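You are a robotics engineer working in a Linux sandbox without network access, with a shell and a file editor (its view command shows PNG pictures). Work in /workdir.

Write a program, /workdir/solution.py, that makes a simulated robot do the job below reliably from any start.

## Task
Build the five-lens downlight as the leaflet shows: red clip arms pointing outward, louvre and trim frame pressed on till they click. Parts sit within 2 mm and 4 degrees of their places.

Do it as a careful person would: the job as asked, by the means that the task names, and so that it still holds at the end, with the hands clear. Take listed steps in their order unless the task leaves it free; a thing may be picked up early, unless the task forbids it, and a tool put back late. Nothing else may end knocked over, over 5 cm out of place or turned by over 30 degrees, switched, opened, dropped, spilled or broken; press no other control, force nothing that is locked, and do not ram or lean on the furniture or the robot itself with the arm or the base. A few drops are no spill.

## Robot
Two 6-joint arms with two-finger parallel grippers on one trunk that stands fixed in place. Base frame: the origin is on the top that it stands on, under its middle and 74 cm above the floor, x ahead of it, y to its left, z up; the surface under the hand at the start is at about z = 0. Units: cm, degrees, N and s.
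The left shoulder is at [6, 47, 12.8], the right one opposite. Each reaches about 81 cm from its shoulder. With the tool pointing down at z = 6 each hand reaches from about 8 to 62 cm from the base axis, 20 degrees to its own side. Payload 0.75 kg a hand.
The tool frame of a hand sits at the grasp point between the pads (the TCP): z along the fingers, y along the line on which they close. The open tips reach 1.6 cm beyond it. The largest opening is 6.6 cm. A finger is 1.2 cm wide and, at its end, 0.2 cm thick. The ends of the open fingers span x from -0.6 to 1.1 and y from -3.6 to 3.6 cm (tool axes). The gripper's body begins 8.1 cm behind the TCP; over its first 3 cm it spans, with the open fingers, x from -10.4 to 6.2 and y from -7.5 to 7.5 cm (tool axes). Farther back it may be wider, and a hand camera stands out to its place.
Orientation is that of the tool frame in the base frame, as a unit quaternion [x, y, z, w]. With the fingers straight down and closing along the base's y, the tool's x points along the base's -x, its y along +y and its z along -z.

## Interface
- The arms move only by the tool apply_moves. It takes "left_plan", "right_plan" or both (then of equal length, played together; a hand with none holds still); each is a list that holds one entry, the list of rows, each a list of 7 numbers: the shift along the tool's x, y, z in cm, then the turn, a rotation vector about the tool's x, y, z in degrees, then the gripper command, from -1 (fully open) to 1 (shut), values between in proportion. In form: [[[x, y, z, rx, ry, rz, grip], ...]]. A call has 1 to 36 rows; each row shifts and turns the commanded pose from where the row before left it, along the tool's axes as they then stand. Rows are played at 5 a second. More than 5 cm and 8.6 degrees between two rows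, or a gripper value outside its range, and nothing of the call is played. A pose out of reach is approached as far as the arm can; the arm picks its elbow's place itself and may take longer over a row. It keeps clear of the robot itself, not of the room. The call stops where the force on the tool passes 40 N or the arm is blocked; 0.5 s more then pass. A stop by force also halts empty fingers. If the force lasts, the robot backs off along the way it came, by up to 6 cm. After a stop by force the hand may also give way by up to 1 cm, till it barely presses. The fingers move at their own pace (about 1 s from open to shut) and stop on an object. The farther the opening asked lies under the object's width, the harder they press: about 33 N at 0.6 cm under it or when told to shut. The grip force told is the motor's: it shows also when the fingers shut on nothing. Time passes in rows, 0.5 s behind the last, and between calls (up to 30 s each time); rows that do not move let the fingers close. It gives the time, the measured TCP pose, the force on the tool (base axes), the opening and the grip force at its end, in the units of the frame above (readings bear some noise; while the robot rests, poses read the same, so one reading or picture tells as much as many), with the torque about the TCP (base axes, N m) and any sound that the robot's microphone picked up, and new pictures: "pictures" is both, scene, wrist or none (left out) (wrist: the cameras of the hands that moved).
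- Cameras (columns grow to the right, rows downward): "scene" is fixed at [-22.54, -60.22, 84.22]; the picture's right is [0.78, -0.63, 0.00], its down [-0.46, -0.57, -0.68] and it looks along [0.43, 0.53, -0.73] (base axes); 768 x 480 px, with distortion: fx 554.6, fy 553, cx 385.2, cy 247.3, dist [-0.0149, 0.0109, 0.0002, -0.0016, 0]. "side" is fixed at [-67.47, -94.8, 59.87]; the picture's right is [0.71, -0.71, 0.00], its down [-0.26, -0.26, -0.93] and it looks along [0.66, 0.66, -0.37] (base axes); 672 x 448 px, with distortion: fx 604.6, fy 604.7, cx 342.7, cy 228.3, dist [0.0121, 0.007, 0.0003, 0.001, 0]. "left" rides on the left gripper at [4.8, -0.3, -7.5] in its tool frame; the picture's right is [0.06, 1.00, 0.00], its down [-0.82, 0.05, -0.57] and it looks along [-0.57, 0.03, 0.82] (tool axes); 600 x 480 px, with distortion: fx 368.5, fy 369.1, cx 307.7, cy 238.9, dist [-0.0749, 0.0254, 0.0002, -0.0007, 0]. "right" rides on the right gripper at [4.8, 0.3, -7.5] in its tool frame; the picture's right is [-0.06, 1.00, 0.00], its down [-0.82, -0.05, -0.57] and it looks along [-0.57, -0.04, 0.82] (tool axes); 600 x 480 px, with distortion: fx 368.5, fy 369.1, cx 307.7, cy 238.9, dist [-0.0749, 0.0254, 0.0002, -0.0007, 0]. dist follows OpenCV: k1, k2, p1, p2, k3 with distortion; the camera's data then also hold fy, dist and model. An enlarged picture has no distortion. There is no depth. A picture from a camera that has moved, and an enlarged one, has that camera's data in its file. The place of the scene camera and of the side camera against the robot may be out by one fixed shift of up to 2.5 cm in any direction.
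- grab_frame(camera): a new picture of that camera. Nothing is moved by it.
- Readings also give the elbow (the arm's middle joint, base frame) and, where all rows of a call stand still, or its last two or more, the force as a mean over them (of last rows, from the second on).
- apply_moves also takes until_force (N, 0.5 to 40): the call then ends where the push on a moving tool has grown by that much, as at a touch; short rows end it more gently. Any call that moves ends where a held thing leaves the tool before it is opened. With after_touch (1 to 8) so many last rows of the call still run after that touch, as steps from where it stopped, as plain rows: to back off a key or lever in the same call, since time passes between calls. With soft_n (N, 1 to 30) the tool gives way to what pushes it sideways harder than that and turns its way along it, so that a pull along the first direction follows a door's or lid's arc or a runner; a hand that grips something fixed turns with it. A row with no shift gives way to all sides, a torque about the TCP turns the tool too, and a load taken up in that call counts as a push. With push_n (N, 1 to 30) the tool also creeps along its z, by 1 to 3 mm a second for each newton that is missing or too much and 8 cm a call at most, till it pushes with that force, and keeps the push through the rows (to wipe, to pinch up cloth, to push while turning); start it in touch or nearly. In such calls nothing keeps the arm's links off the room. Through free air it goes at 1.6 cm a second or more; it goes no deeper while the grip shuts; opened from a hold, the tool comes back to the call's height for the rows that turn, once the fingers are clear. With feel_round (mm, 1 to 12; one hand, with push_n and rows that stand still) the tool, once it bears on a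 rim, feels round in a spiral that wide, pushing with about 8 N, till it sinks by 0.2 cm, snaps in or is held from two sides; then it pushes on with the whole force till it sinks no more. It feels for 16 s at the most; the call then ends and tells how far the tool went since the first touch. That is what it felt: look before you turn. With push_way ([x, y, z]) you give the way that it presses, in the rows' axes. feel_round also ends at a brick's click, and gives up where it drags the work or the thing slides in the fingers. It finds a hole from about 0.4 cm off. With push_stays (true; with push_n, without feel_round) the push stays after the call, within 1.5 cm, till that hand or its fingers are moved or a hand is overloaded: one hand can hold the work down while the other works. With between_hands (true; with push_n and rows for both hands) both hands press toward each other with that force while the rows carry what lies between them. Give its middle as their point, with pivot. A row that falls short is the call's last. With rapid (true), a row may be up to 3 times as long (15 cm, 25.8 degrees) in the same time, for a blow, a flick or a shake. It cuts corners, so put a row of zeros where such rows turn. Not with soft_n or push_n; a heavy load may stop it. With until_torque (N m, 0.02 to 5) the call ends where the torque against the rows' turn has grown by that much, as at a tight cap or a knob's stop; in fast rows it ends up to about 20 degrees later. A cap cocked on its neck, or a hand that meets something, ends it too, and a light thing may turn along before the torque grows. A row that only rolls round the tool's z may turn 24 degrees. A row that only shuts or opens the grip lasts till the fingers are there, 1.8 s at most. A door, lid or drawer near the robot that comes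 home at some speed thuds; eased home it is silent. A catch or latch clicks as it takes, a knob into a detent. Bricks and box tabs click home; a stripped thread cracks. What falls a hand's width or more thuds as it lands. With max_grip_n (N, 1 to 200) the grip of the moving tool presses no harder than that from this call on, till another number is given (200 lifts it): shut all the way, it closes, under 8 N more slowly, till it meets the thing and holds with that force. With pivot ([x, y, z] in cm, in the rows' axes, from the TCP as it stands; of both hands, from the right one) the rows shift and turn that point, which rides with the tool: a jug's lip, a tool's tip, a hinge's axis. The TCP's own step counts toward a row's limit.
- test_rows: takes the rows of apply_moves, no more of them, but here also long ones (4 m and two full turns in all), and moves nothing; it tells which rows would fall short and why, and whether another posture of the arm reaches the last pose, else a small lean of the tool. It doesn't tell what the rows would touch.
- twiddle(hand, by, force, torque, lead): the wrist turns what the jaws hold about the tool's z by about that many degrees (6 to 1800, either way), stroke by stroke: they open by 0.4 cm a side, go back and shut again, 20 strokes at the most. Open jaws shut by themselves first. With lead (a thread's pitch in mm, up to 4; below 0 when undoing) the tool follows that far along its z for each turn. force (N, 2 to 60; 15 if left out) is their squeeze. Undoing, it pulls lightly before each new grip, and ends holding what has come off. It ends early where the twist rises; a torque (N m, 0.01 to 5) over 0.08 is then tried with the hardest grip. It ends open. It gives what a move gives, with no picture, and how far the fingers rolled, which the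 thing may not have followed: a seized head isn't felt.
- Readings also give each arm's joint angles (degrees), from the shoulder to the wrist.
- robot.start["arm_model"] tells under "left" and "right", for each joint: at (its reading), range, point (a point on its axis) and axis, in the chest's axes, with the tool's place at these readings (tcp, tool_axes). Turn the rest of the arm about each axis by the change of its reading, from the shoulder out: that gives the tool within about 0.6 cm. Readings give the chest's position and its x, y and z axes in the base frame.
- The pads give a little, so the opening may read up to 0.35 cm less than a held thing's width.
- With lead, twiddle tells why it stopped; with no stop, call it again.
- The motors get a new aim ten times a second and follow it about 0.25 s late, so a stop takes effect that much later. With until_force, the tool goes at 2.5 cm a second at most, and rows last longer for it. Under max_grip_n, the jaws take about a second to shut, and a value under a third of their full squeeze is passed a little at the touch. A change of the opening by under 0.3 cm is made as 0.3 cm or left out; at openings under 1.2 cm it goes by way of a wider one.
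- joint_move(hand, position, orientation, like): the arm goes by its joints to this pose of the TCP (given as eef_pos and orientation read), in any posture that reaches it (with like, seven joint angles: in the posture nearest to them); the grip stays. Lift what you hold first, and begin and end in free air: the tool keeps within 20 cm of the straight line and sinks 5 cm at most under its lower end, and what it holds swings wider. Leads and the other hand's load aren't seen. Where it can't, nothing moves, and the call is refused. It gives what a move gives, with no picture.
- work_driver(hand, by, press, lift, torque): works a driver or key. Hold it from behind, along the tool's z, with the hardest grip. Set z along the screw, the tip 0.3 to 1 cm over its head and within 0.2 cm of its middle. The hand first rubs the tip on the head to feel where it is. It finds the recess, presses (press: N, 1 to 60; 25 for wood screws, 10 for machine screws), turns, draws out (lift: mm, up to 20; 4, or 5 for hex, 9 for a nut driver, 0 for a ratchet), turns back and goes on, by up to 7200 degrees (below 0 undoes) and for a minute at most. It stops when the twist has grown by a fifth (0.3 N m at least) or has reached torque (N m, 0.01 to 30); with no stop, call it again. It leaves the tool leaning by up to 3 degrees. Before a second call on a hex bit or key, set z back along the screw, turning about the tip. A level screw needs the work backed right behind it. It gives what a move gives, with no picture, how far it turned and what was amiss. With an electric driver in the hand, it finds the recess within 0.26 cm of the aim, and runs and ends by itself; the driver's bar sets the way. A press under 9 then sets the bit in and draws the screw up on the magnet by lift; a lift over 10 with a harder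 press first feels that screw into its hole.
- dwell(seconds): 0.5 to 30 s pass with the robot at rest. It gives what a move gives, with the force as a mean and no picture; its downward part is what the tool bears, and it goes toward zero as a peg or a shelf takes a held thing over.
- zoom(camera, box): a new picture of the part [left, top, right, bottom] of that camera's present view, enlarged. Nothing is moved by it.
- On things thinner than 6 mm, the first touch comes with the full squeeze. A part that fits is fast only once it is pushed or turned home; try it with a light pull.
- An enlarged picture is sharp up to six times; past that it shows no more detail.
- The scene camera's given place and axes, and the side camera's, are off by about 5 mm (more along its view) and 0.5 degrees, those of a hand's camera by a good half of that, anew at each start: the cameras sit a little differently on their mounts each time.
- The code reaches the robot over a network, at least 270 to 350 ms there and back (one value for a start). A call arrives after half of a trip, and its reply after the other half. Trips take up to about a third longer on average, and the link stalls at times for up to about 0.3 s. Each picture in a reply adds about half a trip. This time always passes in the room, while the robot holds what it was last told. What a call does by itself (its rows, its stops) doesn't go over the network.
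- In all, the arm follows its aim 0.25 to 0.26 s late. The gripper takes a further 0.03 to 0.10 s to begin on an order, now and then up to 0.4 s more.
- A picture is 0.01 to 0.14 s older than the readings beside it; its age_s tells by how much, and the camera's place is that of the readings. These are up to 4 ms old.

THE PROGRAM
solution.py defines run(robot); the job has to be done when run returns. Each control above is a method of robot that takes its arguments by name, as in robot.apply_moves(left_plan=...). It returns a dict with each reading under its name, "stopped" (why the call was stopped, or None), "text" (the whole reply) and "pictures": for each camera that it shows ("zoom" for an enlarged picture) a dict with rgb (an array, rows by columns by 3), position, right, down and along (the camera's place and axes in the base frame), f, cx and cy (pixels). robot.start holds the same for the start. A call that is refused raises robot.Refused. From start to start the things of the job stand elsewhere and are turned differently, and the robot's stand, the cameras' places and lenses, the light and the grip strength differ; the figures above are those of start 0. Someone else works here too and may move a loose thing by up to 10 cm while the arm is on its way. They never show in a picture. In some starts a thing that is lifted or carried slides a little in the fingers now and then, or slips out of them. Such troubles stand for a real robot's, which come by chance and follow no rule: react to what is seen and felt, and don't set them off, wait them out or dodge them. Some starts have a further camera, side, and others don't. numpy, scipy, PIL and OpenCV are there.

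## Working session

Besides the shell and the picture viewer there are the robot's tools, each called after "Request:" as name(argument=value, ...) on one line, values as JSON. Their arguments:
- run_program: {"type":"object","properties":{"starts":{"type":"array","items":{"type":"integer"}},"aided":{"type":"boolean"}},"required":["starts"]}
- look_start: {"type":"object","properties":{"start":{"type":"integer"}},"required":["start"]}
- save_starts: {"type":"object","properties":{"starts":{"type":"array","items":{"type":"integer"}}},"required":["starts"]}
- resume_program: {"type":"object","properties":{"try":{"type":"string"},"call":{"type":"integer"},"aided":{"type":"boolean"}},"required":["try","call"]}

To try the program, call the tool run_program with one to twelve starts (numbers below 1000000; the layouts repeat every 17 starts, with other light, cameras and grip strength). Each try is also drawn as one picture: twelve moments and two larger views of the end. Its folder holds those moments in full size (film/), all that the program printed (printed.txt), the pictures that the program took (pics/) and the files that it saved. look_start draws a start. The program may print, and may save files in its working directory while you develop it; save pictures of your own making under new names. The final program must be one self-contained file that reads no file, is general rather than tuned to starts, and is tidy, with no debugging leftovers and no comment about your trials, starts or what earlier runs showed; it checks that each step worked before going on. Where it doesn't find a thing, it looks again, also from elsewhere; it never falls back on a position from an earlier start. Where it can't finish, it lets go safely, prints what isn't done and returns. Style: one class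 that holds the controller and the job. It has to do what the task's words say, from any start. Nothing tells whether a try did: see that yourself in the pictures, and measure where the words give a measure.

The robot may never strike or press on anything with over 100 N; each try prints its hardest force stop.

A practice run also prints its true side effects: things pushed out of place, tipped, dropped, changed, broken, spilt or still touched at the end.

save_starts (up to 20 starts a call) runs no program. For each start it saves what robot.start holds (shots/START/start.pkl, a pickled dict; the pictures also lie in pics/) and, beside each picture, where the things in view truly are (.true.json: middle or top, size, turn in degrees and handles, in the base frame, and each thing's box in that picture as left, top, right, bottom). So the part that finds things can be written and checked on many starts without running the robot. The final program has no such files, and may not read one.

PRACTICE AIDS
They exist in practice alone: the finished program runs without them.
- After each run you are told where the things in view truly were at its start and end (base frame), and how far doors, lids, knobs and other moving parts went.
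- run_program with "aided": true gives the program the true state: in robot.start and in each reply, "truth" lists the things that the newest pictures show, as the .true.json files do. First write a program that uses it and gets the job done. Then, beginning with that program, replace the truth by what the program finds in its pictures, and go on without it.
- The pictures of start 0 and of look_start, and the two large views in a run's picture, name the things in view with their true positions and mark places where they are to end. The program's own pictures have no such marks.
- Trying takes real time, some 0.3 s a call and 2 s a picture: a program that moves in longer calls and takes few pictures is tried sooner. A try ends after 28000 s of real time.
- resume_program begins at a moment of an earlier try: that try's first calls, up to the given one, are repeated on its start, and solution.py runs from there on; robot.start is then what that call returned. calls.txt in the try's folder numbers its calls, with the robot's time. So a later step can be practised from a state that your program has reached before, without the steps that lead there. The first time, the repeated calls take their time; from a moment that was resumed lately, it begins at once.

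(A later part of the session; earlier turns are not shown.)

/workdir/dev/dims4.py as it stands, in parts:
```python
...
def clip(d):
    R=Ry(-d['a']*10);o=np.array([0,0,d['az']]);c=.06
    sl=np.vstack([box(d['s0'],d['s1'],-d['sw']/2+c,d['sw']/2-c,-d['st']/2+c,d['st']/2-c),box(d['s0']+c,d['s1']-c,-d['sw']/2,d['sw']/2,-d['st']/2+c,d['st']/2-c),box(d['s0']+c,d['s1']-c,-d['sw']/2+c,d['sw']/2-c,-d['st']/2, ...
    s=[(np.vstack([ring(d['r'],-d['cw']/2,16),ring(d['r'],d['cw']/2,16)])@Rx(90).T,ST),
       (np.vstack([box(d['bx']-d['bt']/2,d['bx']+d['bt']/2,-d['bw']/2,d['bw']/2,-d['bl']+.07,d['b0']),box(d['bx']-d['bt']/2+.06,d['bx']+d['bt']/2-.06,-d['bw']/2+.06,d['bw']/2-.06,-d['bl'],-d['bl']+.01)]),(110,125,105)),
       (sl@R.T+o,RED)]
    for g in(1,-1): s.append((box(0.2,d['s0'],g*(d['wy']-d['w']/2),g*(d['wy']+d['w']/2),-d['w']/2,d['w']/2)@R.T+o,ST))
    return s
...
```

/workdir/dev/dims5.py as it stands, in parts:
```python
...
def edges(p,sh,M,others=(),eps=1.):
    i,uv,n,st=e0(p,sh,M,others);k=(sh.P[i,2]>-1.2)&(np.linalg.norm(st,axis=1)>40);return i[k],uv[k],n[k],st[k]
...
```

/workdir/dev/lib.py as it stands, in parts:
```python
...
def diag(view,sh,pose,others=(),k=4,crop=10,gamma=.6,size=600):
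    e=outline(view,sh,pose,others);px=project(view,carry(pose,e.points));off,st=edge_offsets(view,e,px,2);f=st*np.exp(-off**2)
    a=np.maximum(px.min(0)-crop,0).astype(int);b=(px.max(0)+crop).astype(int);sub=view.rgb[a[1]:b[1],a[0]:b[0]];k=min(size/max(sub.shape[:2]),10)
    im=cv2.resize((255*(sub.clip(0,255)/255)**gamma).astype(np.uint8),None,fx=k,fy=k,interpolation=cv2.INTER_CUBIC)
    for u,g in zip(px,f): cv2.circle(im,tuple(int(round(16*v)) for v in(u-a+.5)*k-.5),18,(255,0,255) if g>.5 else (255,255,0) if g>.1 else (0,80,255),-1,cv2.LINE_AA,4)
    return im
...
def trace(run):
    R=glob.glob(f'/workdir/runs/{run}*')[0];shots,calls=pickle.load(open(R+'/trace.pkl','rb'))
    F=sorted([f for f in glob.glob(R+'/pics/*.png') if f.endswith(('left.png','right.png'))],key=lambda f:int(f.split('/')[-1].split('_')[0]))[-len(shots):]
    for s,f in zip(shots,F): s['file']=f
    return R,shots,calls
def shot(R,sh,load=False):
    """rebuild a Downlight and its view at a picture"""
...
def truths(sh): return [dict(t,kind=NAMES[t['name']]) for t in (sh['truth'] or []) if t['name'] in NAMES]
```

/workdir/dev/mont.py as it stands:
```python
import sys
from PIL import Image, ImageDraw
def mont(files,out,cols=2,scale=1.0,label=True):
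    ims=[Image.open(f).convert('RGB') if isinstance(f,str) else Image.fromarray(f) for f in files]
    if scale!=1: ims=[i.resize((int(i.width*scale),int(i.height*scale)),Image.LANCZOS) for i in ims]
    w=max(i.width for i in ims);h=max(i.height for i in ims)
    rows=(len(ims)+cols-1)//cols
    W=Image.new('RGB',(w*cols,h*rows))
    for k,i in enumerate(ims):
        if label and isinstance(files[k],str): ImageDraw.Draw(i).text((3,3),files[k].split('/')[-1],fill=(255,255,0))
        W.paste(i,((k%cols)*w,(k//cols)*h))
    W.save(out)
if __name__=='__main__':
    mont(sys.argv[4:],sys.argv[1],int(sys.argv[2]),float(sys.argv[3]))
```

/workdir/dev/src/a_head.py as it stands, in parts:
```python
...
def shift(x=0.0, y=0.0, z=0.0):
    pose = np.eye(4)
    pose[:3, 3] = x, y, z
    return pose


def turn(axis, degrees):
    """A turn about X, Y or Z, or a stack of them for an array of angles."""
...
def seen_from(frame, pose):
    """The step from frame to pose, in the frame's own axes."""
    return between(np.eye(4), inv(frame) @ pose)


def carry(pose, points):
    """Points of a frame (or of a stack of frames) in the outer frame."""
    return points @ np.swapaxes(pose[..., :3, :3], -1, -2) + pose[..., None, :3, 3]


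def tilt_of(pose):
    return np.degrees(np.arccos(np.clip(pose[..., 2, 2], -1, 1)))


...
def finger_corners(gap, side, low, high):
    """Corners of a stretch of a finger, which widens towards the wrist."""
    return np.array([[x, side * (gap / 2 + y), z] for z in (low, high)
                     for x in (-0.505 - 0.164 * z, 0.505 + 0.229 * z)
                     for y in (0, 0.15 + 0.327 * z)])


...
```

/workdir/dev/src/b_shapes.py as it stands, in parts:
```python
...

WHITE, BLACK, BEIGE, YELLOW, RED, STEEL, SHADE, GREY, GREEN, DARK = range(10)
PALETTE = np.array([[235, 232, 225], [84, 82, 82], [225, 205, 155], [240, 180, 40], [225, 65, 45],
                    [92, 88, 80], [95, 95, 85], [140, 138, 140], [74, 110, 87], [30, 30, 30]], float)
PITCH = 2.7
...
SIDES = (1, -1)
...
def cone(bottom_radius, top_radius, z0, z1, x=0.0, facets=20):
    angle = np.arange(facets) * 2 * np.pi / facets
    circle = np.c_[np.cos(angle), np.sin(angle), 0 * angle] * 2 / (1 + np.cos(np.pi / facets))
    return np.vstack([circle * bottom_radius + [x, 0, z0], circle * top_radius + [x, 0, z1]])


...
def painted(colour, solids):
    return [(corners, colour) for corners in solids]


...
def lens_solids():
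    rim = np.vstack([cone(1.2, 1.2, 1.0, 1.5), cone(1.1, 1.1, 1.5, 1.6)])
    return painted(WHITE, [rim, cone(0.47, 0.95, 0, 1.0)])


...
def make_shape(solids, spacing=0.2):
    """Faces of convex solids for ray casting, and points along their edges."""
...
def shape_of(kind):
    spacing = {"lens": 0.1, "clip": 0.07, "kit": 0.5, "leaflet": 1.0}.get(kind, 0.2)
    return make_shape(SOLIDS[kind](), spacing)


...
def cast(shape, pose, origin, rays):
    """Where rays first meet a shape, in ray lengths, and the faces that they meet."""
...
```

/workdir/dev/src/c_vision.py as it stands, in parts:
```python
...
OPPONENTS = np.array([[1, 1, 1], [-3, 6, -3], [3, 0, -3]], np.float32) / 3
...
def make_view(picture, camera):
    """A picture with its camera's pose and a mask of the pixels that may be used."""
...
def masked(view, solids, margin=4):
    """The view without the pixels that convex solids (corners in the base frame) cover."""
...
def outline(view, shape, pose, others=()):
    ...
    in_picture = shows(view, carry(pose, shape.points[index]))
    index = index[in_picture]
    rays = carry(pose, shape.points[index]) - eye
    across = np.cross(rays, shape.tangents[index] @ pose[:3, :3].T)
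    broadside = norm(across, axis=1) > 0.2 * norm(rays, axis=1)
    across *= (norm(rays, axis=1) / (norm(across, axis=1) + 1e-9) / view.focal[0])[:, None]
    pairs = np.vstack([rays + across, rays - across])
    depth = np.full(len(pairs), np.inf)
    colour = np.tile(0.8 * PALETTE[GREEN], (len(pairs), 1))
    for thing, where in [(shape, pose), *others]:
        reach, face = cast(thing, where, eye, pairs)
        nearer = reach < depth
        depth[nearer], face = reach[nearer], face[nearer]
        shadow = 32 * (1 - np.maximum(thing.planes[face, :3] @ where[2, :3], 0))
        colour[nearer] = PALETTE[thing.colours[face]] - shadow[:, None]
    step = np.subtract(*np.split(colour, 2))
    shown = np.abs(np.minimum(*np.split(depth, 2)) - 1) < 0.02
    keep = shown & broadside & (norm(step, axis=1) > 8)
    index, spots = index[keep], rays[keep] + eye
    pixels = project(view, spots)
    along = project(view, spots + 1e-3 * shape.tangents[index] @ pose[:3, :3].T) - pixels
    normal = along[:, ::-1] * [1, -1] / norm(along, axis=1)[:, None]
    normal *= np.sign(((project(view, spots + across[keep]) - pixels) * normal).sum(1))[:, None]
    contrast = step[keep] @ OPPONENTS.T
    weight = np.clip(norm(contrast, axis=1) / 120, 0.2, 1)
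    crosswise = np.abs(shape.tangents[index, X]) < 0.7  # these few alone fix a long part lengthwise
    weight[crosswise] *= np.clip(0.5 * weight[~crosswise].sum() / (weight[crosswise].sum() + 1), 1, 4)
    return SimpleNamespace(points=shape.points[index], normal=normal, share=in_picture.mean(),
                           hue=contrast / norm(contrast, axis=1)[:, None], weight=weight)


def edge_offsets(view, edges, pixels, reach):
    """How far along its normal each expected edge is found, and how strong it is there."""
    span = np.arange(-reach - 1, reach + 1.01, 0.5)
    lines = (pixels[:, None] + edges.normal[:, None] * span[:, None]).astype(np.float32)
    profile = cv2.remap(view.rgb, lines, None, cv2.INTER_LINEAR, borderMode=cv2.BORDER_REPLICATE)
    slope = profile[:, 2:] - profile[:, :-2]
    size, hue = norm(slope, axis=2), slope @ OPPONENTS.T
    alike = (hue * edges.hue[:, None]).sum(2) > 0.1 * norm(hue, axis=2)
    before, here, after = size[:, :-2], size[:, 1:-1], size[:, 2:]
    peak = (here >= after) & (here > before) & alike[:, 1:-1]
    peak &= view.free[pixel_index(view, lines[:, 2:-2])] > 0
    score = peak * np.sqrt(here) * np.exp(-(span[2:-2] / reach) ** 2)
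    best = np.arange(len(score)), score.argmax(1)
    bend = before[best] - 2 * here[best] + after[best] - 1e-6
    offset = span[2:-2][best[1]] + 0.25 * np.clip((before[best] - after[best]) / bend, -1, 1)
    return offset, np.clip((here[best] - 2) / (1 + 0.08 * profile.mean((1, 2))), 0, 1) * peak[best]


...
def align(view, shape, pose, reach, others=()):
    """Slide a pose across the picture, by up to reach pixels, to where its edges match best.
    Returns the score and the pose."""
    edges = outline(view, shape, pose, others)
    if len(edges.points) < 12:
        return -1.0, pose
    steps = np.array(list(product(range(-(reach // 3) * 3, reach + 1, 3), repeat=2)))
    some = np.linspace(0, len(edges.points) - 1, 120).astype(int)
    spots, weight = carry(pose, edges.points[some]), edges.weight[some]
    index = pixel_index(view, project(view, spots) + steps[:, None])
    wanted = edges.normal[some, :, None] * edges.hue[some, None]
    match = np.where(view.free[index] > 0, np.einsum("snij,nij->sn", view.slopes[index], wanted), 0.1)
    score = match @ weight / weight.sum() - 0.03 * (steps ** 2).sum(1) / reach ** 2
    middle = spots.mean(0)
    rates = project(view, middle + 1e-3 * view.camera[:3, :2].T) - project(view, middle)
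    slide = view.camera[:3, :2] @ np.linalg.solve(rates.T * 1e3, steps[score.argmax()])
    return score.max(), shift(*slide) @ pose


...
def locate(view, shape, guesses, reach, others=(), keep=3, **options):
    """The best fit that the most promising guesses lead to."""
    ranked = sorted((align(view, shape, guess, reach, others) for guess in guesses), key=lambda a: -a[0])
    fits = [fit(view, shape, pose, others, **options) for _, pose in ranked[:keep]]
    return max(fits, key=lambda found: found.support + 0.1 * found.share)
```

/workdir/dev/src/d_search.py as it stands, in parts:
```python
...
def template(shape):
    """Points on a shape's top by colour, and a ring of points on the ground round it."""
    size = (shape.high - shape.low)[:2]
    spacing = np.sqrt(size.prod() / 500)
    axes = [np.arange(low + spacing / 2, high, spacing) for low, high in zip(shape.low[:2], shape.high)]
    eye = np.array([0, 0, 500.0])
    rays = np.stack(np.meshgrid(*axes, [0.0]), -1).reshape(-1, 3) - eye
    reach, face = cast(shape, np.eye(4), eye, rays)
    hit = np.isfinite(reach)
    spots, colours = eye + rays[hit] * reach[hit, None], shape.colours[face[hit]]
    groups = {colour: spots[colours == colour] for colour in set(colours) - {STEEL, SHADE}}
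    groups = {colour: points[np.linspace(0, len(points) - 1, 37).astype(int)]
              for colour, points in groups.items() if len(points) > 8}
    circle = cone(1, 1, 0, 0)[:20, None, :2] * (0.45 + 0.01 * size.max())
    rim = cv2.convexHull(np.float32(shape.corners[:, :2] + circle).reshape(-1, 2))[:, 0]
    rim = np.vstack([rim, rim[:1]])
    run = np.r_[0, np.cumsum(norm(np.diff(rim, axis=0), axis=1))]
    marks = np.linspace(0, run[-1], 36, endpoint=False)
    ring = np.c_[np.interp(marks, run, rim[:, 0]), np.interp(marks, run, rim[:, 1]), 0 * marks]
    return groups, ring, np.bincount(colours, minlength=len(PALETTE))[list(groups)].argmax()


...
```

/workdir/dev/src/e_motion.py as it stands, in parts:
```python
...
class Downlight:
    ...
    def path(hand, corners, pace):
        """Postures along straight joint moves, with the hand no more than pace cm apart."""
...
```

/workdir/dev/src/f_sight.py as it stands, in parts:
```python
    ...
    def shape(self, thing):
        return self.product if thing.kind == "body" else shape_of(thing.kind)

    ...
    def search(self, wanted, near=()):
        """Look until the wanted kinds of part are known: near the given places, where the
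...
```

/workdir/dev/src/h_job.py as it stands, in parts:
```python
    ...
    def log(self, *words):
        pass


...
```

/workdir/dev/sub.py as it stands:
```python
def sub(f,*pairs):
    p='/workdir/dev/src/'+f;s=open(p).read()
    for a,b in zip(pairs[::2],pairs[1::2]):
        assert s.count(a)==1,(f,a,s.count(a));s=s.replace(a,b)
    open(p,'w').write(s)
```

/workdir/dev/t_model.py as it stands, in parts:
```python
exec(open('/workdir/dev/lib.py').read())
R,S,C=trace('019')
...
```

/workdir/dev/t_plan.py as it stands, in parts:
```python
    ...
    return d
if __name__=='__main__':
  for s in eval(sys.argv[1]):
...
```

View /workdir/runs/024_start22/film.png

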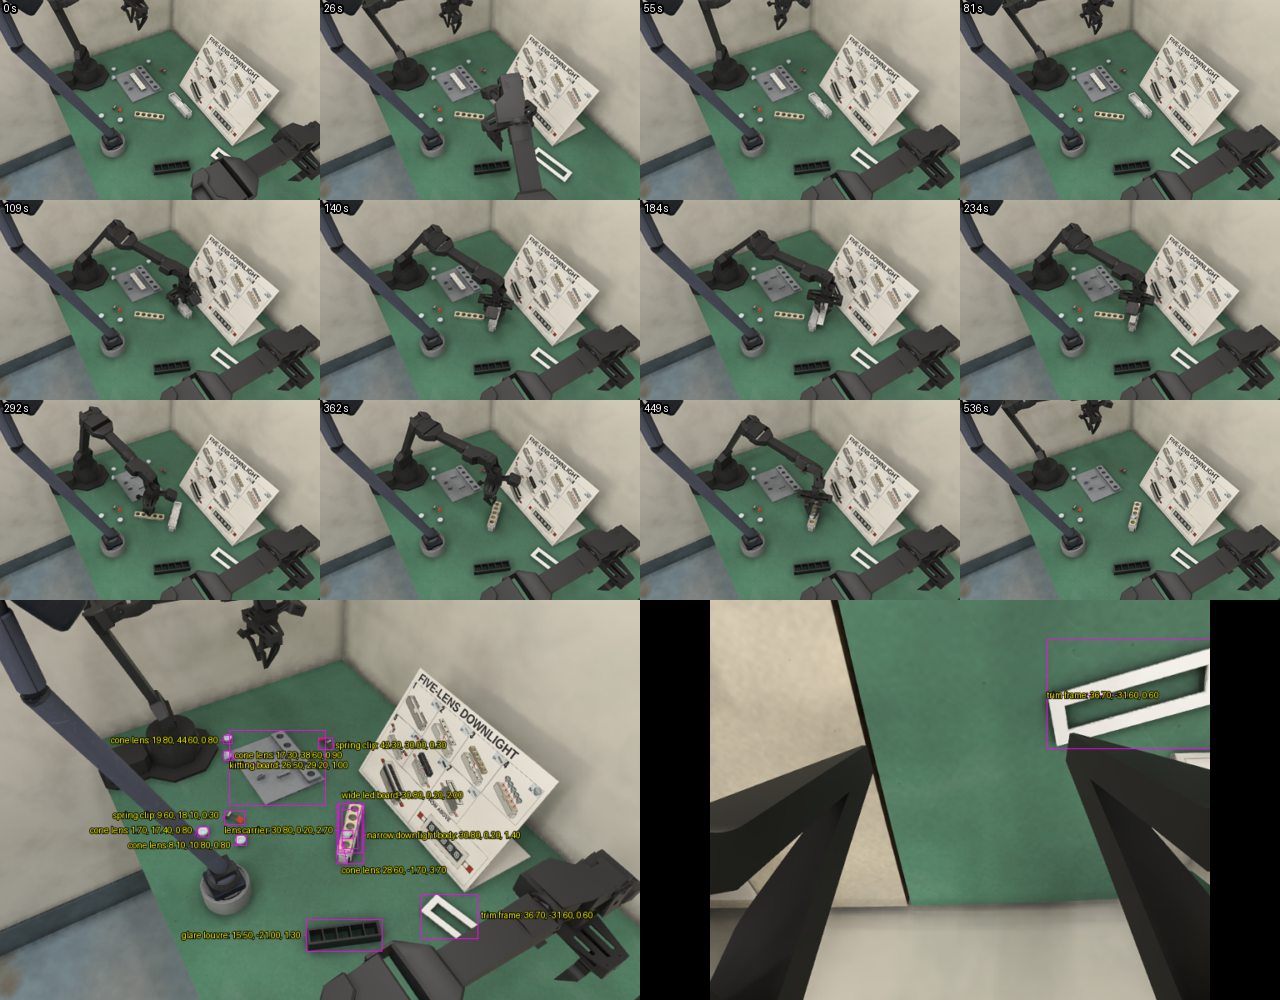

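```bash
cd /workdir && cp -r dev/src /tmp/src_024 && python3 - <<'E'
import sys;sys.path.insert(0,'dev')
from sub import sub
sub('b_shapes.py',
'''WHITE, BLACK, BEIGE, YELLOW, RED, STEEL, SHADE, GREY, GREEN, DARK = range(10)
PALETTE = np.array([[235, 232, 225], [84, 82, 82], [225, 205, 155], [240, 180, 40], [225, 65, 45],
                    [92, 88, 80], [95, 95, 85], [140, 138, 140], [74, 110, 87], [30, 30, 30]], float)''',
'''WHITE, BLACK, BEIGE, YELLOW, RED, STEEL, SHADE, GREY, GREEN, DARK, GLASS, RING = range(12)
PALETTE = np.array([[235, 232, 225], [84, 82, 82], [225, 205, 155], [240, 180, 40], [225, 65, 45],
                    [92, 88, 80], [95, 95, 85], [140, 138, 140], [74, 110, 87], [30, 30, 30],
                    [170, 172, 172], [140, 142, 142]], float)''',
'''    return painted(WHITE, [rim, cone(0.47, 0.95, 0, 1.0)])''',
'''    return (painted(GLASS, [rim, cone(0.47, 0.95, 0, 1.0), cone(0.47, 0.47, 1.59, 1.606, facets=14)])
            + painted(RING, [cone(0.97, 0.97, 1.59, 1.603)]))''')
sub('c_vision.py',
'''    colour = np.tile(0.8 * PALETTE[GREEN], (len(pairs), 1))
    for thing, where in [(shape, pose), *others]:
        reach, face = cast(thing, where, eye, pairs)
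        nearer = reach < depth
        depth[nearer], face = reach[nearer], face[nearer]
        shadow = 32 * (1 - np.maximum(thing.planes[face, :3] @ where[2, :3], 0))
        colour[nearer] = PALETTE[thing.colours[face]] - shadow[:, None]
    step = np.subtract(*np.split(colour, 2))
''','''    paint, shadow = np.full(len(pairs), GREEN), np.full(len(pairs), 18.0)
    for thing, where in [(shape, pose), *others]:
        reach, face = cast(thing, where, eye, pairs)
        nearer = reach < depth
        depth[nearer], face = reach[nearer], face[nearer]
        paint[nearer] = thing.colours[face]
        shadow[nearer] = 32 * (1 - np.maximum(thing.planes[face, :3] @ where[2, :3], 0))
    if norm(pose[:3, 3] - eye) > 27:  # from afar a lens is plain white
        paint[paint >= GLASS] = WHITE
    step = np.subtract(*np.split(PALETTE[paint] - shadow[:, None], 2))
''',
'''    contrast = step[keep] @ OPPONENTS.T
    weight = np.clip(norm(contrast, axis=1) / 120, 0.2, 1)
''','''    # Close by, glass may look lighter or darker than its surroundings: a step of unknown sign.
    contrast = np.c_[step[keep] @ OPPONENTS.T, np.zeros(len(index))]
    unsure = (np.maximum(*np.split(paint, 2))[keep] >= GLASS) & (np.abs(contrast[:, 0]) < 110)
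    contrast[unsure, 3], contrast[unsure, 0] = 20 + 0.6 * np.abs(contrast[unsure, 0]), 0
    contrast[unsure & (norm(contrast[:, 1:3], axis=1) < 25), 1:3] = 0
    weight = np.clip(norm(contrast, axis=1) / 120, 0.2, 1)
    hue = contrast / norm(contrast, axis=1)[:, None]
''',
'''                           hue=contrast / norm(contrast, axis=1)[:, None], weight=weight)''',
'''                           hue=hue[:, :3], unsigned=hue[:, 3], weight=weight)''',
'''    alike = (hue * edges.hue[:, None]).sum(2) > 0.1 * norm(hue, axis=2)''',
'''    alike = (hue * edges.hue[:, None]).sum(2) >= 0.1 * norm(hue, axis=2) * (edges.unsigned == 0)[:, None]''',
'''    wanted = edges.normal[some, :, None] * edges.hue[some, None]
    match = np.where(view.free[index] > 0, np.einsum("snij,nij->sn", view.slopes[index], wanted), 0.1)
''','''    slopes = np.einsum("snij,ni->snj", view.slopes[index], edges.normal[some])
    match = (slopes * edges.hue[some]).sum(2) + np.abs(slopes[..., 0]) * edges.unsigned[some]
    match[view.free[index] == 0] = 0.1
''')
sub('d_search.py','set(colours) - {STEEL, SHADE}}','set(colours) - {STEEL, SHADE, GLASS, RING}}')
E
cat > dev/t_hold.py <<'E'
exec(open('/workdir/dev/lib.py').read())
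def load_view(d,hand,p):
    pose,gap=d.pose(hand),d.gap(hand)
    view=make_view(p,pose@d.mount[hand])
    view=masked(view,[carry(pose,finger_corners(w,s,*st)) for s in SIDES for w,st in((gap+.3,(3.3,7.2)),(gap+1,(3.5,7.2)),(gap+3,(4,7.2)))],3)
    return view,[(make_shape(painted(DARK,[finger_corners(gap+.1,s,0,4) for s in SIDES]),9),pose)]
if __name__=='__main__':
  ims=[]
  for run in sys.argv[1:]:
    R,S,C=trace(run);first=None
    for sh in S:
        h=[t for t in sh['things'] if t['held'] and t['kind']=='lens']
        if not h: first=None;continue
        if first is None: first=h[0]['in_hand']
        d,_,p=shot(R,sh,True);hand=sh['hand'];v,fing=load_view(d,hand,p);pose=sh['pose'];part=d.held[hand]
        behind=fing+[(d.shape(t),t.pose) for t in d.things if t is not part and t.seat is None and norm((t.pose-pose)[:2,3])<40]
        tt=min((t for t in truths(sh) if t['kind']=='lens'),key=lambda t:norm(np.subtract(t['centre'],pose[:3,3])))
        o=[];fs=[]
        for pitch in (-20,0,20):
            f=locate(v,shape_of('lens'),[pose@shift(z=z)@first@shift(z=1.3)@turn(Y,pitch)@shift(z=-1.3) for z in (0,-.5)],9,behind,keep=2,spread=(.4,10),reaches=(5,4,3,2,2,2))
            e=seen_from(pose@first@shift(z=1.3),f.pose@shift(z=1.3));o.append('%.2f p%5.1f x%5.2f z%5.2f t%2.0f'%(f.support,e[4],e[0],e[2],tilt_of(f.pose)));fs.append(f)
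        print(run[-2:],sh['n'],'true',tt['tilt'],' | '.join(o))
        if len(ims)<28 and sh['n']%2: ims.append(diag(v,shape_of('lens'),max(fs,key=lambda f:f.support).pose,behind,size=260))
  mont(ims,'v/a.png',7,1)
E
python3 dev/t_hold.py 024_start22 024_start30
```

```text
22 237 true 1 0.44 p-12.6 x-0.15 z-0.58 t10 | 0.62 p -2.3 x 0.01 z-0.00 t 0 | 0.59 p 13.2 x-0.02 z-0.14 t17
22 240 true 21 0.40 p-14.4 x-0.13 z-0.54 t34 | 0.56 p -1.1 x 0.01 z 0.05 t21 | 0.45 p 12.7 x-0.03 z-0.16 t 7
22 242 true 22 0.38 p-13.7 x-0.14 z-0.55 t34 | 0.59 p -0.1 x-0.00 z 0.00 t21 | 0.46 p 13.3 x-0.05 z-0.16 t 7
22 244 true 22 0.41 p-13.9 x-0.14 z-0.55 t35 | 0.62 p  1.6 x-0.02 z-0.04 t20 | 0.47 p 18.9 x-0.01 z-0.16 t 2
22 255 true 22 0.37 p-13.7 x-0.12 z-0.50 t34 | 0.50 p -0.8 x-0.02 z-0.04 t21 | 0.44 p 13.7 x-0.04 z-0.16 t 8
22 258 true 42 0.34 p-11.6 x-0.09 z-0.38 t52 | 0.53 p  2.5 x-0.03 z-0.06 t38 | 0.51 p 12.9 x-0.05 z-0.17 t28
22 268 true 32 0.33 p-13.0 x-0.13 z-0.53 t44 | 0.45 p -1.2 x 0.01 z 0.04 t32 | 0.42 p 13.0 x-0.03 z-0.14 t18
22 278 true 27 0.42 p-13.5 x-0.13 z-0.51 t39 | 0.56 p -0.2 x-0.01 z-0.00 t25 | 0.49 p 13.4 x-0.05 z-0.19 t13
30 194 true 1 0.38 p-17.0 x-0.22 z 0.06 t15 | 0.57 p  2.4 x-0.04 z-0.00 t 6 | 0.50 p 12.5 x-0.03 z-0.06 t15
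30 197 true 1 0.37 p-18.0 x-0.22 z 0.10 t17 | 0.52 p  2.6 x-0.05 z-0.02 t 5 | 0.48 p 20.1 x-0.03 z-0.06 t21
30 199 true 1 0.37 p-18.3 x-0.21 z 0.10 t18 | 0.54 p  2.8 x-0.06 z-0.04 t 6 | 0.49 p 19.3 x-0.03 z-0.09 t20
30 201 true 2 0.37 p-17.8 x-0.21 z 0.10 t18 | 0.52 p  0.2 x-0.02 z 0.07 t 1 | 0.52 p 19.9 x-0.03 z-0.07 t20
30 205 true 2 0.39 p-16.6 x-0.26 z-0.01 t17 | 0.47 p  2.7 x-0.06 z-0.04 t 5 | 0.44 p 14.6 x-0.07 z-0.10 t16
30 212 true 2 0.38 p-14.5 x-0.17 z-0.53 t14 | 0.49 p -0.6 x-0.06 z-0.04 t 3 | 0.43 p 19.1 x-0.02 z-0.00 t19
30 239 true 0 0.32 p-21.9 x 0.10 z 0.30 t23 | 0.38 p  1.0 x 0.16 z 0.25 t 3 | 0.41 p 19.0 x 0.26 z 0.34 t18
30 243 true 2 0.31 p-18.7 x 0.05 z-0.71 t21 | 0.42 p -3.3 x-0.13 z-0.13 t 5 | 0.61 p 19.4 x 0.33 z 0.33 t18
30 245 true 1 0.32 p-19.3 x 0.06 z-0.68 t21 | 0.43 p  3.8 x 0.10 z 0.11 t 2 | 0.62 p 20.7 x 0.33 z 0.34 t19
30 248 true 1 0.33 p-19.7 x 0.08 z-0.63 t22 | 0.40 p  0.3 x 0.01 z 0.03 t 2 | 0.48 p  8.2 x 0.21 z 0.24 t 8
30 259 true 1 0.27 p-19.1 x-0.13 z-0.25 t21 | 0.34 p  4.6 x 0.08 z 0.07 t 3 | 0.54 p 21.4 x 0.32 z 0.32 t19
30 266 true 1 0.40 p -9.9 x 0.17 z-0.18 t13 | 0.33 p  4.1 x 0.09 z 0.10 t 2 | 0.40 p 11.1 x 0.21 z 0.23 t10
30 294 true 1 0.35 p-17.2 x-0.14 z 0.02 t17 | 0.52 p -0.1 x 0.04 z 0.00 t 4 | 0.48 p 18.7 x 0.05 z-0.07 t19
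30 297 true 3 0.37 p-16.8 x-0.12 z 0.11 t16 | 0.52 p  2.9 x 0.02 z-0.03 t 6 | 0.49 p 21.3 x 0.02 z-0.13 t22
30 299 true 3 0.35 p-15.1 x-0.15 z 0.03 t15 | 0.55 p  4.6 x 0.02 z-0.03 t 5 | 0.54 p 18.5 x 0.05 z-0.07 t19
30 301 true 2 0.36 p-15.7 x-0.14 z 0.06 t17 | 0.51 p  3.8 x 0.01 z-0.06 t 5 | 0.51 p 21.1 x 0.02 z-0.13 t20
30 313 true 2 0.31 p-19.5 x-0.16 z-0.07 t20 | 0.47 p  2.7 x-0.01 z-0.11 t 4 | 0.42 p 21.9 x 0.01 z-0.16 t22
30 320 true 2 0.31 p-11.8 x-0.08 z-0.44 t12 | 0.49 p  3.9 x 0.01 z-0.04 t 4 | 0.49 p 18.2 x 0.01 z-0.09 t19
30 348 true 0 0.66 p-14.3 x 0.00 z-0.11 t13 | 0.78 p -4.6 x 0.02 z 0.03 t 4 | 0.65 p  6.7 x 0.03 z 0.02 t 8
30 351 true 2 0.56 p-12.1 x-0.01 z-0.10 t11 | 0.63 p -2.2 x 0.00 z 0.08 t 1 | 0.54 p  7.2 x 0.03 z 0.03 t 9
30 353 true 2 0.62 p-13.7 x-0.01 z-0.07 t13 | 0.71 p -3.4 x 0.00 z 0.05 t 4 | 0.57 p  7.8 x 0.03 z 0.01 t 9
30 355 true 1 0.66 p-13.8 x-0.00 z-0.14 t13 | 0.74 p -3.6 x 0.01 z 0.00 t 3 | 0.62 p  7.4 x 0.02 z-0.01 t 8
30 363 true 0 0.67 p-16.7 x 0.02 z-0.04 t16 | 0.67 p -1.7 x 0.02 z-0.08 t 2 | 0.54 p  8.1 x 0.02 z-0.05 t 9
30 371 true 0 0.69 p-16.2 x 0.01 z-0.07 t15 | 0.69 p  0.5 x 0.00 z-0.08 t 3 | 0.64 p  9.0 x 0.01 z-0.07 t10
```

View /workdir/v/a.png

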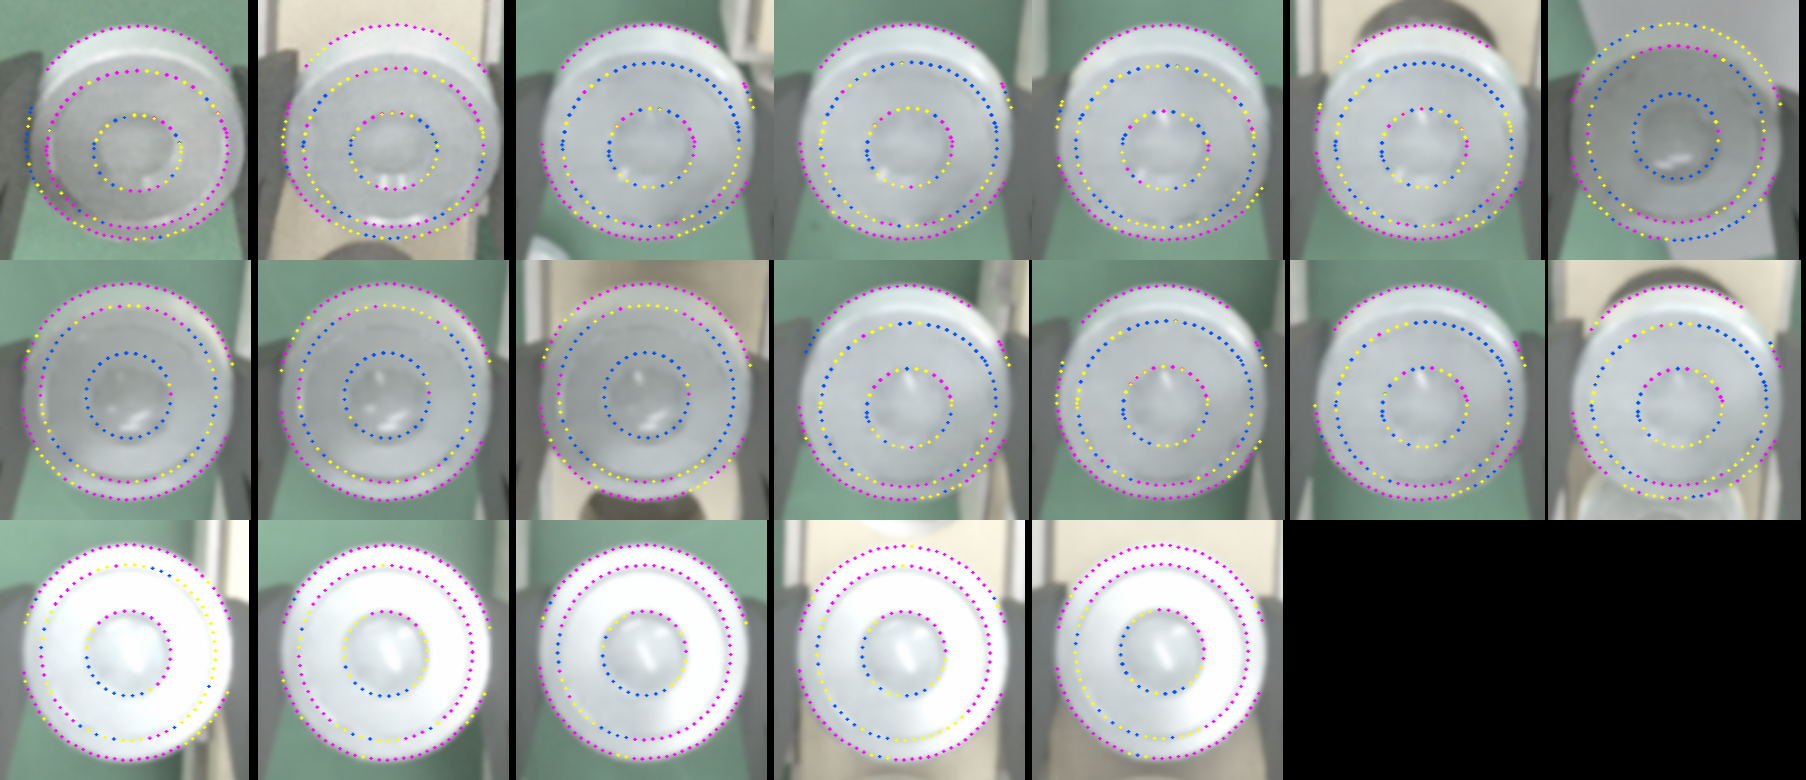

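```bash
cd /workdir && python3 - <<'E'
import re,glob
for f in sorted(glob.glob('runs/0[12]*/log.txt')):
    kind=None
    for l in open(f):
        if 'fetch' in l: kind=l.split()[3]
        m=re.search(r'hold (\S+) (\S+) \[(.*)\]',l)
        if m:
            v=[float(x) for x in m[3].split()]
            if max(map(abs,v[:3]))>.22 or max(map(abs,v[3:]))>4: print(f[5:16],kind,l.strip())
        if 'left the tool' in l: print(f[5:16],kind,l[:60])
E
```

```text
022_start11 trim 86 1302s REPLY stopped in row 5 (right hand): the held thing
023_start11 trim 25 1310s   hold 0.06 0.76 [ 0.    0.01 -0.48  0.18  0.14 -0.15]
023_start11 trim 87 1417s REPLY stopped in row 3 (right hand): the held thing
024_start18 lens 334 541s   hold 0.5 0.7 [-0.54  0.04 -0.66 -0.18 20.33 -0.09]
024_start18 lens 337 551s   hold 0.6 0.89 [-0.06 -0.02  0.68  0.01 -4.04 -0.23]
024_start18 lens 434 701s   hold 0.33 0.76 [0.07 0.03 0.3  0.08 0.36 0.03]
024_start18 lens 470 750s   hold 0.46 0.77 [-0.24 -0.01 -0.16 -0.02 10.26  0.09]
024_start18 lens 493 788s   hold 0.17 0.96 [-0.48  0.03  0.02  0.14 19.91 -0.12]
024_start18 clip 648 1044s   hold 0.29 0.66 [ 0.12  0.01 -0.35  0.17 -9.37 -0.53]
024_start18 clip 667 1074s   hold 0.54 0.58 [  0.03   0.03  -0.52   0.54 -11.45  -0.46]
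024_start18 clip 690 1105s   hold 0.22 0.6 [ 0.19 -0.01  0.52  0.8   8.09  0.29]
024_start22 lens 237 394s   hold 0.25 0.72 [-0.46 -0.11 -0.08  0.08 19.9  -0.2 ]
024_start22 lens 255 422s   hold 0.58 0.72 [-0.45 -0.02  0.23 -0.03 19.98 -0.17]
024_start22 lens 258 428s   hold 0.59 0.68 [ 0.29  0.02 -0.21 -0.06 -9.86 -0.03]
024_start22 lens 268 441s   hold 0.47 0.52 [  0.41   0.01   0.12   0.   -19.94   0.11]
024_start25 lens 351 616s   hold 0.08 0.82 [ 0.09 -0.01  0.34  0.07  0.33  0.15]
024_start25 clip 470 822s   hold 0.67 0.79 [-0.05  0.    0.26 -0.2   6.35  0.06]
024_start25 clip 554 977s   hold 0.6 0.69 [-0.01 -0.01  0.23 -0.44  3.9   0.3 ]
024_start25 clip 572 1002s   hold 0.67 0.75 [ 0.08  0.01 -0.31  0.46 -6.82  0.29]
024_start25 clip 593 1034s   hold 0.7 0.79 [-0.03 -0.01  0.29  0.36  5.85  0.27]
024_start25 louvre 627 1103s   hold 0.05 0.67 [ 0.    0.   -0.37 -0.04  0.08  0.2 ]
024_start30 lens 212 372s   hold 0.5 0.63 [ 0.05 -0.    0.27  0.08  0.88 -0.  ]
024_start30 lens 239 419s   hold 0.1 0.35 [ 0.31  0.01 -0.12  0.14 -8.71  0.18]
024_start30 lens 243 426s   hold 0.49 0.94 [ 0.32  0.    0.51  0.43  1.51 -0.29]
024_start30 lens 266 459s   hold 0.53 0.62 [-0.21  0.   -0.05 -0.1   9.9  -0.13]
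```

```bash
cd /workdir && grep -c hold runs/01[89]*/log.txt runs/02[01]*/log.txt; python3 - <<'E'
exec(open('dev/lib.py').read())
for run in ('018','019','024_start25','024_start18'):
    R,S,C=trace(run);last=None
    for sh in S:
        h=[t for t in sh['things'] if t['held']]
        if not h: last=None;continue
        k=h[0]['kind'];P=sh['pose']
        T=[t for t in truths(sh) if t['kind']==k]
        if not T: continue
        tt=min(T,key=lambda t:norm(np.subtract(t['centre'],P[:3,3])))
        if last is None: first=h[0]['in_hand'];print('\n',run,k,end=': ')
        last=1
        print('%d %.0f/%d'%(sh['n'],tilt_of(P@first),tt['tilt']),end=', ')
E
```

```text
runs/018_start11/log.txt:0
runs/019_start11/log.txt:0

 018 body: 48 1/0, 52 1/3, 56 2/4, 60 2/4, 64 3/5, 68 2/4, 
 019 body: 65 0/0, 68 1/1, 
 019 board: 104 0/1, 107 1/1, 109 1/1, 112 1/1, 
 019 carrier: 159 0/0, 162 2/1, 164 1/1, 166 0/0, 
 019 lens: 209 1/0, 212 1/2, 214 1/1, 217 2/2, 
 019 lens: 265 0/0, 268 2/2, 270 4/5, 272 3/4, 
 019 lens: 320 1/0, 323 2/2, 326 1/0, 328 1/0, 331 8/7, 334 2/2, 336 2/1, 338 2/1, 341 8/8, 344 2/2, 347 1/1, 350 2/1, 
 019 lens: 388 1/0, 391 2/1, 396 1/2, 399 1/0, 416 2/1, 426 2/3, 428 1/1, 
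 019 lens: 478 1/3, 481 0/3, 484 18/20, 486 19/21, 488 20/21, 
 019 clip: 527 31/31, 530 3/3, 532 3/2, 534 3/2, 
 019 clip: 593 31/31, 596 27/27, 
 019 clip: 628 29/31, 631 2/0, 633 3/1, 635 2/1, 
 019 louvre: 696 0/0, 699 2/1, 701 3/2, 705 8/9, 708 2/2, 710 3/2, 714 5/5, 719 3/3, 722 8/6, 723 8/6, 726 3/4, 732 9/7, 735 18/15, 738 3/5, 741 18/15, 744 10/13, 747 11/14, 750 25/30, 753 10/14, 756 11/13, 759 11/15, 762 1/6, 765 1/5, 768 9/5, 
 024_start25 body: 49 0/0, 52 2/1, 
 024_start25 board: 83 1/0, 87 2/2, 89 1/0, 91 0/0, 102 0/1, 110 0/1, 
 024_start25 carrier: 141 0/1, 144 2/2, 146 1/2, 149 2/2, 160 1/1, 169 1/0, 
 024_start25 lens: 202 2/0, 205 2/2, 207 2/2, 209 1/2, 213 2/2, 221 2/2, 
 024_start25 lens: 246 2/1, 249 4/5, 251 3/4, 253 3/4, 260 3/5, 268 4/5, 
 024_start25 lens: 295 1/0, 298 2/3, 300 1/2, 302 1/2, 313 1/1, 321 1/2, 
 024_start25 lens: 351 0/0, 354 1/1, 356 0/1, 358 1/1, 362 0/1, 368 4/3, 375 4/3, 
 024_start25 lens: 402 55/56, 406 1/3, 408 0/2, 410 0/1, 413 0/1, 421 0/2, 
 024_start25 clip: 443 32/31, 446 1/1, 448 1/1, 450 1/1, 460 1/1, 470 1/0, 
 024_start25 clip: 493 33/30, 497 31/33, 
 024_start25 clip: 536 29/31, 539 4/3, 541 3/0, 543 3/1, 554 3/0, 564 7/4, 567 8/6, 572 9/6, 577 3/1, 579 4/1, 581 5/3, 585 4/1, 593 4/2, 
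 024_start25 louvre: 612 0/1, 615 1/2, 617 1/2, 619 3/3, 627 2/3, 633 2/3, 641 2/3, 
 024_start25 trim: 673 0/0, 676 2/1, 678 1/1, 680 1/1, 690 1/1, 699 1/0, 
 024_start18 body: 65 1/0, 68 2/3, 
 024_start18 board: 103 0/1, 106 1/1, 
 024_start18 board: 142 0/0, 146 2/2, 
 024_start18 board: 174 0/0, 178 1/1, 181 1/1, 184 0/1, 193 1/1, 203 0/0, 
 024_start18 carrier: 226 0/0, 229 1/1, 231 1/1, 233 2/2, 238 1/1, 249 1/1, 
 024_start18 lens: 277 1/1, 280 2/1, 282 1/0, 284 1/0, 294 1/0, 302 1/0, 
 024_start18 lens: 334 0/2, 337 19/19, 
 024_start18 lens: 380 2/0, 383 2/3, 385 2/2, 388 3/2, 399 2/2, 405 3/3, 
 024_start18 lens: 434 0/1, 437 1/2, 447 2/2, 449 1/1, 461 2/2, 470 2/2, 
 024_start18 lens: 493 0/0, 496 19/19, 
 024_start18 lens: 533 1/0, 536 1/2, 539 2/2, 541 2/3, 549 1/2, 558 1/2, 
 024_start18 lens: 589 1/1, 592 3/2, 594 2/2, 597 2/2, 610 3/3, 617 3/3, 
 024_start18 clip: 648 27/8, 651 7/11, 654 10/8, 656 10/8, 667 9/9, 677 21/2, 690 20/0, grep: runs/02[01]*/log.txt: No such file or directory
```

```bash
cd /workdir && ls runs/020* runs/021* | head -30; grep -h "hold\|in hand\|fetch\|SETB" runs/022*/log.txt | cut -c1-120; python3 - <<'E'
exec(open('dev/lib.py').read())
for run in ('020','021','022'):
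    try: R,S,C=trace(run)
    except Exception as e: print(e);continue
    last=None
    for sh in S:
        h=[t for t in sh['things'] if t['held']]
        if not h: last=None;continue
        k=h[0]['kind'];P=sh['pose']
        T=[t for t in truths(sh) if t['kind']==k]
        if not T: continue
        tt=min(T,key=lambda t:norm(np.subtract(t['centre'],P[:3,3])))
        if last is None: first=h[0]['in_hand'];print('\n',run,k,end=': ')
        last=1
        print('%d %.0f/%d'%(sh['n'],tilt_of(P@first),tt['tilt']),end=', ')
R,S,C=trace('019');ims=[]
for sh in S:
    if sh['n'] in (478,481,484,320,328,331,334,388,391,396,416,696,705,708):
        im=np.array(Image.open(sh['file']).convert('RGB'))[110:260,235:385]
        im=cv2.resize(im,None,fx=1.75,fy=1.75,interpolation=cv2.INTER_CUBIC);cv2.putText(im,' %d'%sh['n'],(3,14),0,.5,(255,255,0),1);ims.append(im)
mont(ims,'v/a.png',7,1)
E
```

```text
runs/020_start11:
calls.txt
film
film.png
pics
printed.txt
solution.py

runs/021_start11:
calls.txt
film
film.png
pics
printed.txt
solution.py
0 1157s fetch louvre right 0.8 [ 28.43 -20.46  -0.05]
27 1206s   hold 0.65 [-0.01 -0.16  0.05 -4.11 -0.11  0.01]
27 1206s in hand [-0.02  0.08  1.04  4.24 -0.18 -0.05] 3.32
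30 1212s   hold 0.49 [ 0.03 -0.01  0.03 -0.19 -0.27 -0.07]
32 1216s   hold 0.59 [-0.01  0.   -0.01 -0.03  0.2   0.06]
34 1220s   hold 0.47 [-0.02  0.   -0.03  0.14  0.22  0.  ]
67 1267s fetch trim right 1.6 [ 53.3  -38.99  -0.07]
84 1302s   hold 0.76 [ 0.04  0.01  0.   -0.47  0.1  -0.04]
84 1302s in hand [  0.11  -0.01   0.48   0.38 -10.03  -0.24] 5.31
86 1305s SETBACK there is no way to the body
91 1311s fetch trim right 1.8 [ 53.87 -35.71   0.14]
109 1347s   hold 0.73 [ 0.03  0.01 -0.01  0.01 -0.11 -0.27]
109 1347s in hand [ 0.03 -0.01  0.41  0.18 -9.74 -0.14] 5.31
112 1354s   hold 0.74 [ 0.   -0.    0.    0.02 -0.01 -0.01]
114 1357s   hold 0.69 [ 0.01 -0.    0.   -0.27  0.04 -0.  ]
116 1362s   hold 0.78 [-0.    0.    0.01 -0.03 -0.07  0.03]
129 1381s SETBACK the trim did not go in
129 1381s in hand [ 0.01 -0.02  0.39  0.46 -9.7  -0.19] 5.31
132 1385s   hold 0.71 [-0.8   0.02 -0.54  0.31 -2.37 -0.26]
134 1388s   hold 0.72 [-0.02 -0.    0.01 -0.24 -0.1  -0.01]
136 1393s   hold 0.75 [-0.01  0.01 -0.01  0.13 -0.02  0.04]
233 1631s SETBACK the body cannot be seen
316 1864s SETBACK no trim was found
402 2138s SETBACK no trim was found
485 2379s SETBACK no trim was found
[Errno 2] No such file or directory: '/workdir/runs/020_start11/trace.pkl'
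[Errno 2] No such file or directory: '/workdir/runs/021_start11/trace.pkl'

 022 louvre: 27 0/0, 30 3/3, 32 2/2, 34 1/1, 
 022 trim: 84 1/0, 
 022 trim: 109 1/1, 112 2/2, 114 1/1, 116 1/2, 132 1/2, 134 3/1, 136 3/0, 
```

View /workdir/v/a.png

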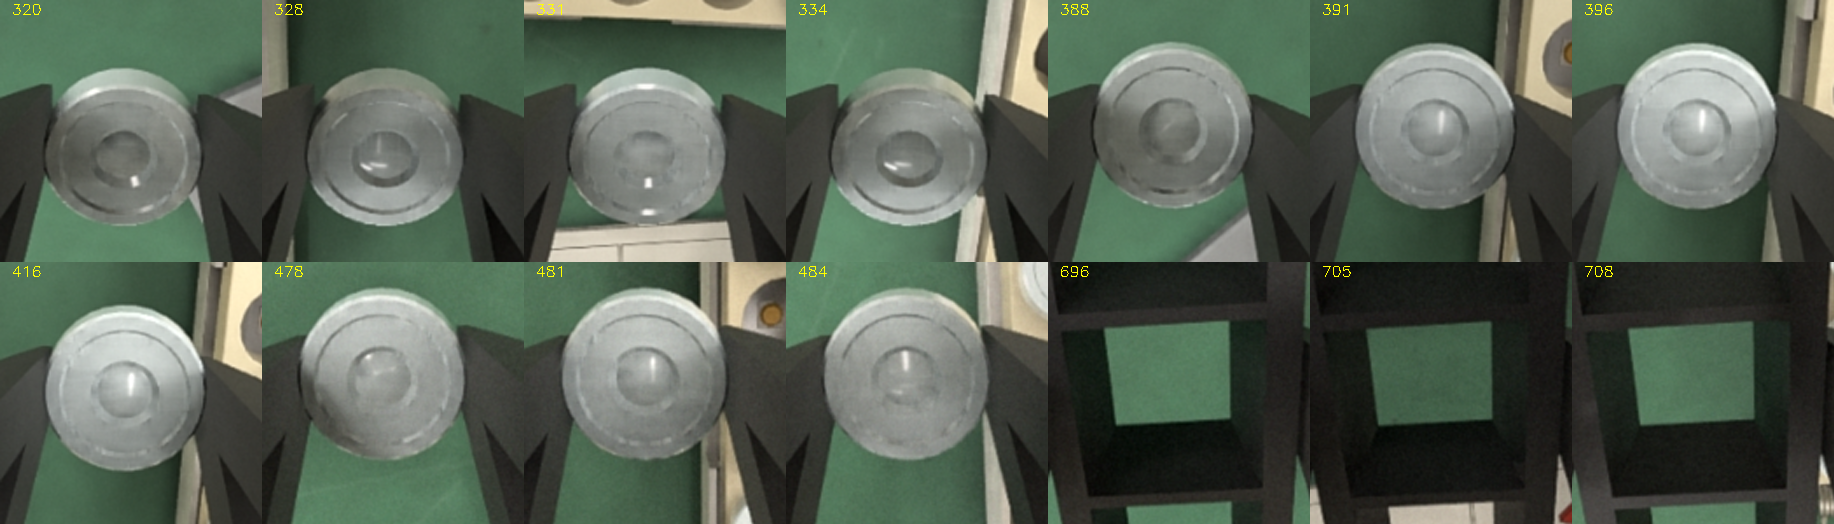

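```bash
cd /workdir && python3 - <<'E'
exec(open('dev/lib.py').read())
ims=[]
for run,ns in (('024_start18',(564,623,696)),('024_start22',(284,)),('024_start30',(377,380)),('024_start25',(427,476))):
    R,S,C=trace(run)
    for sh in S:
        if sh['n'] in ns:
            im=np.array(Image.open(sh['file']).convert('RGB'))[0:170,90:510]
            im=cv2.resize(im,None,fx=2,fy=2,interpolation=cv2.INTER_CUBIC);cv2.putText(im,' %d'%sh['n'],(3,14),0,.5,(255,255,0),1);ims.append(im)
mont(ims,'v/a.png',2,1)
E
```

```text
(no output)
```

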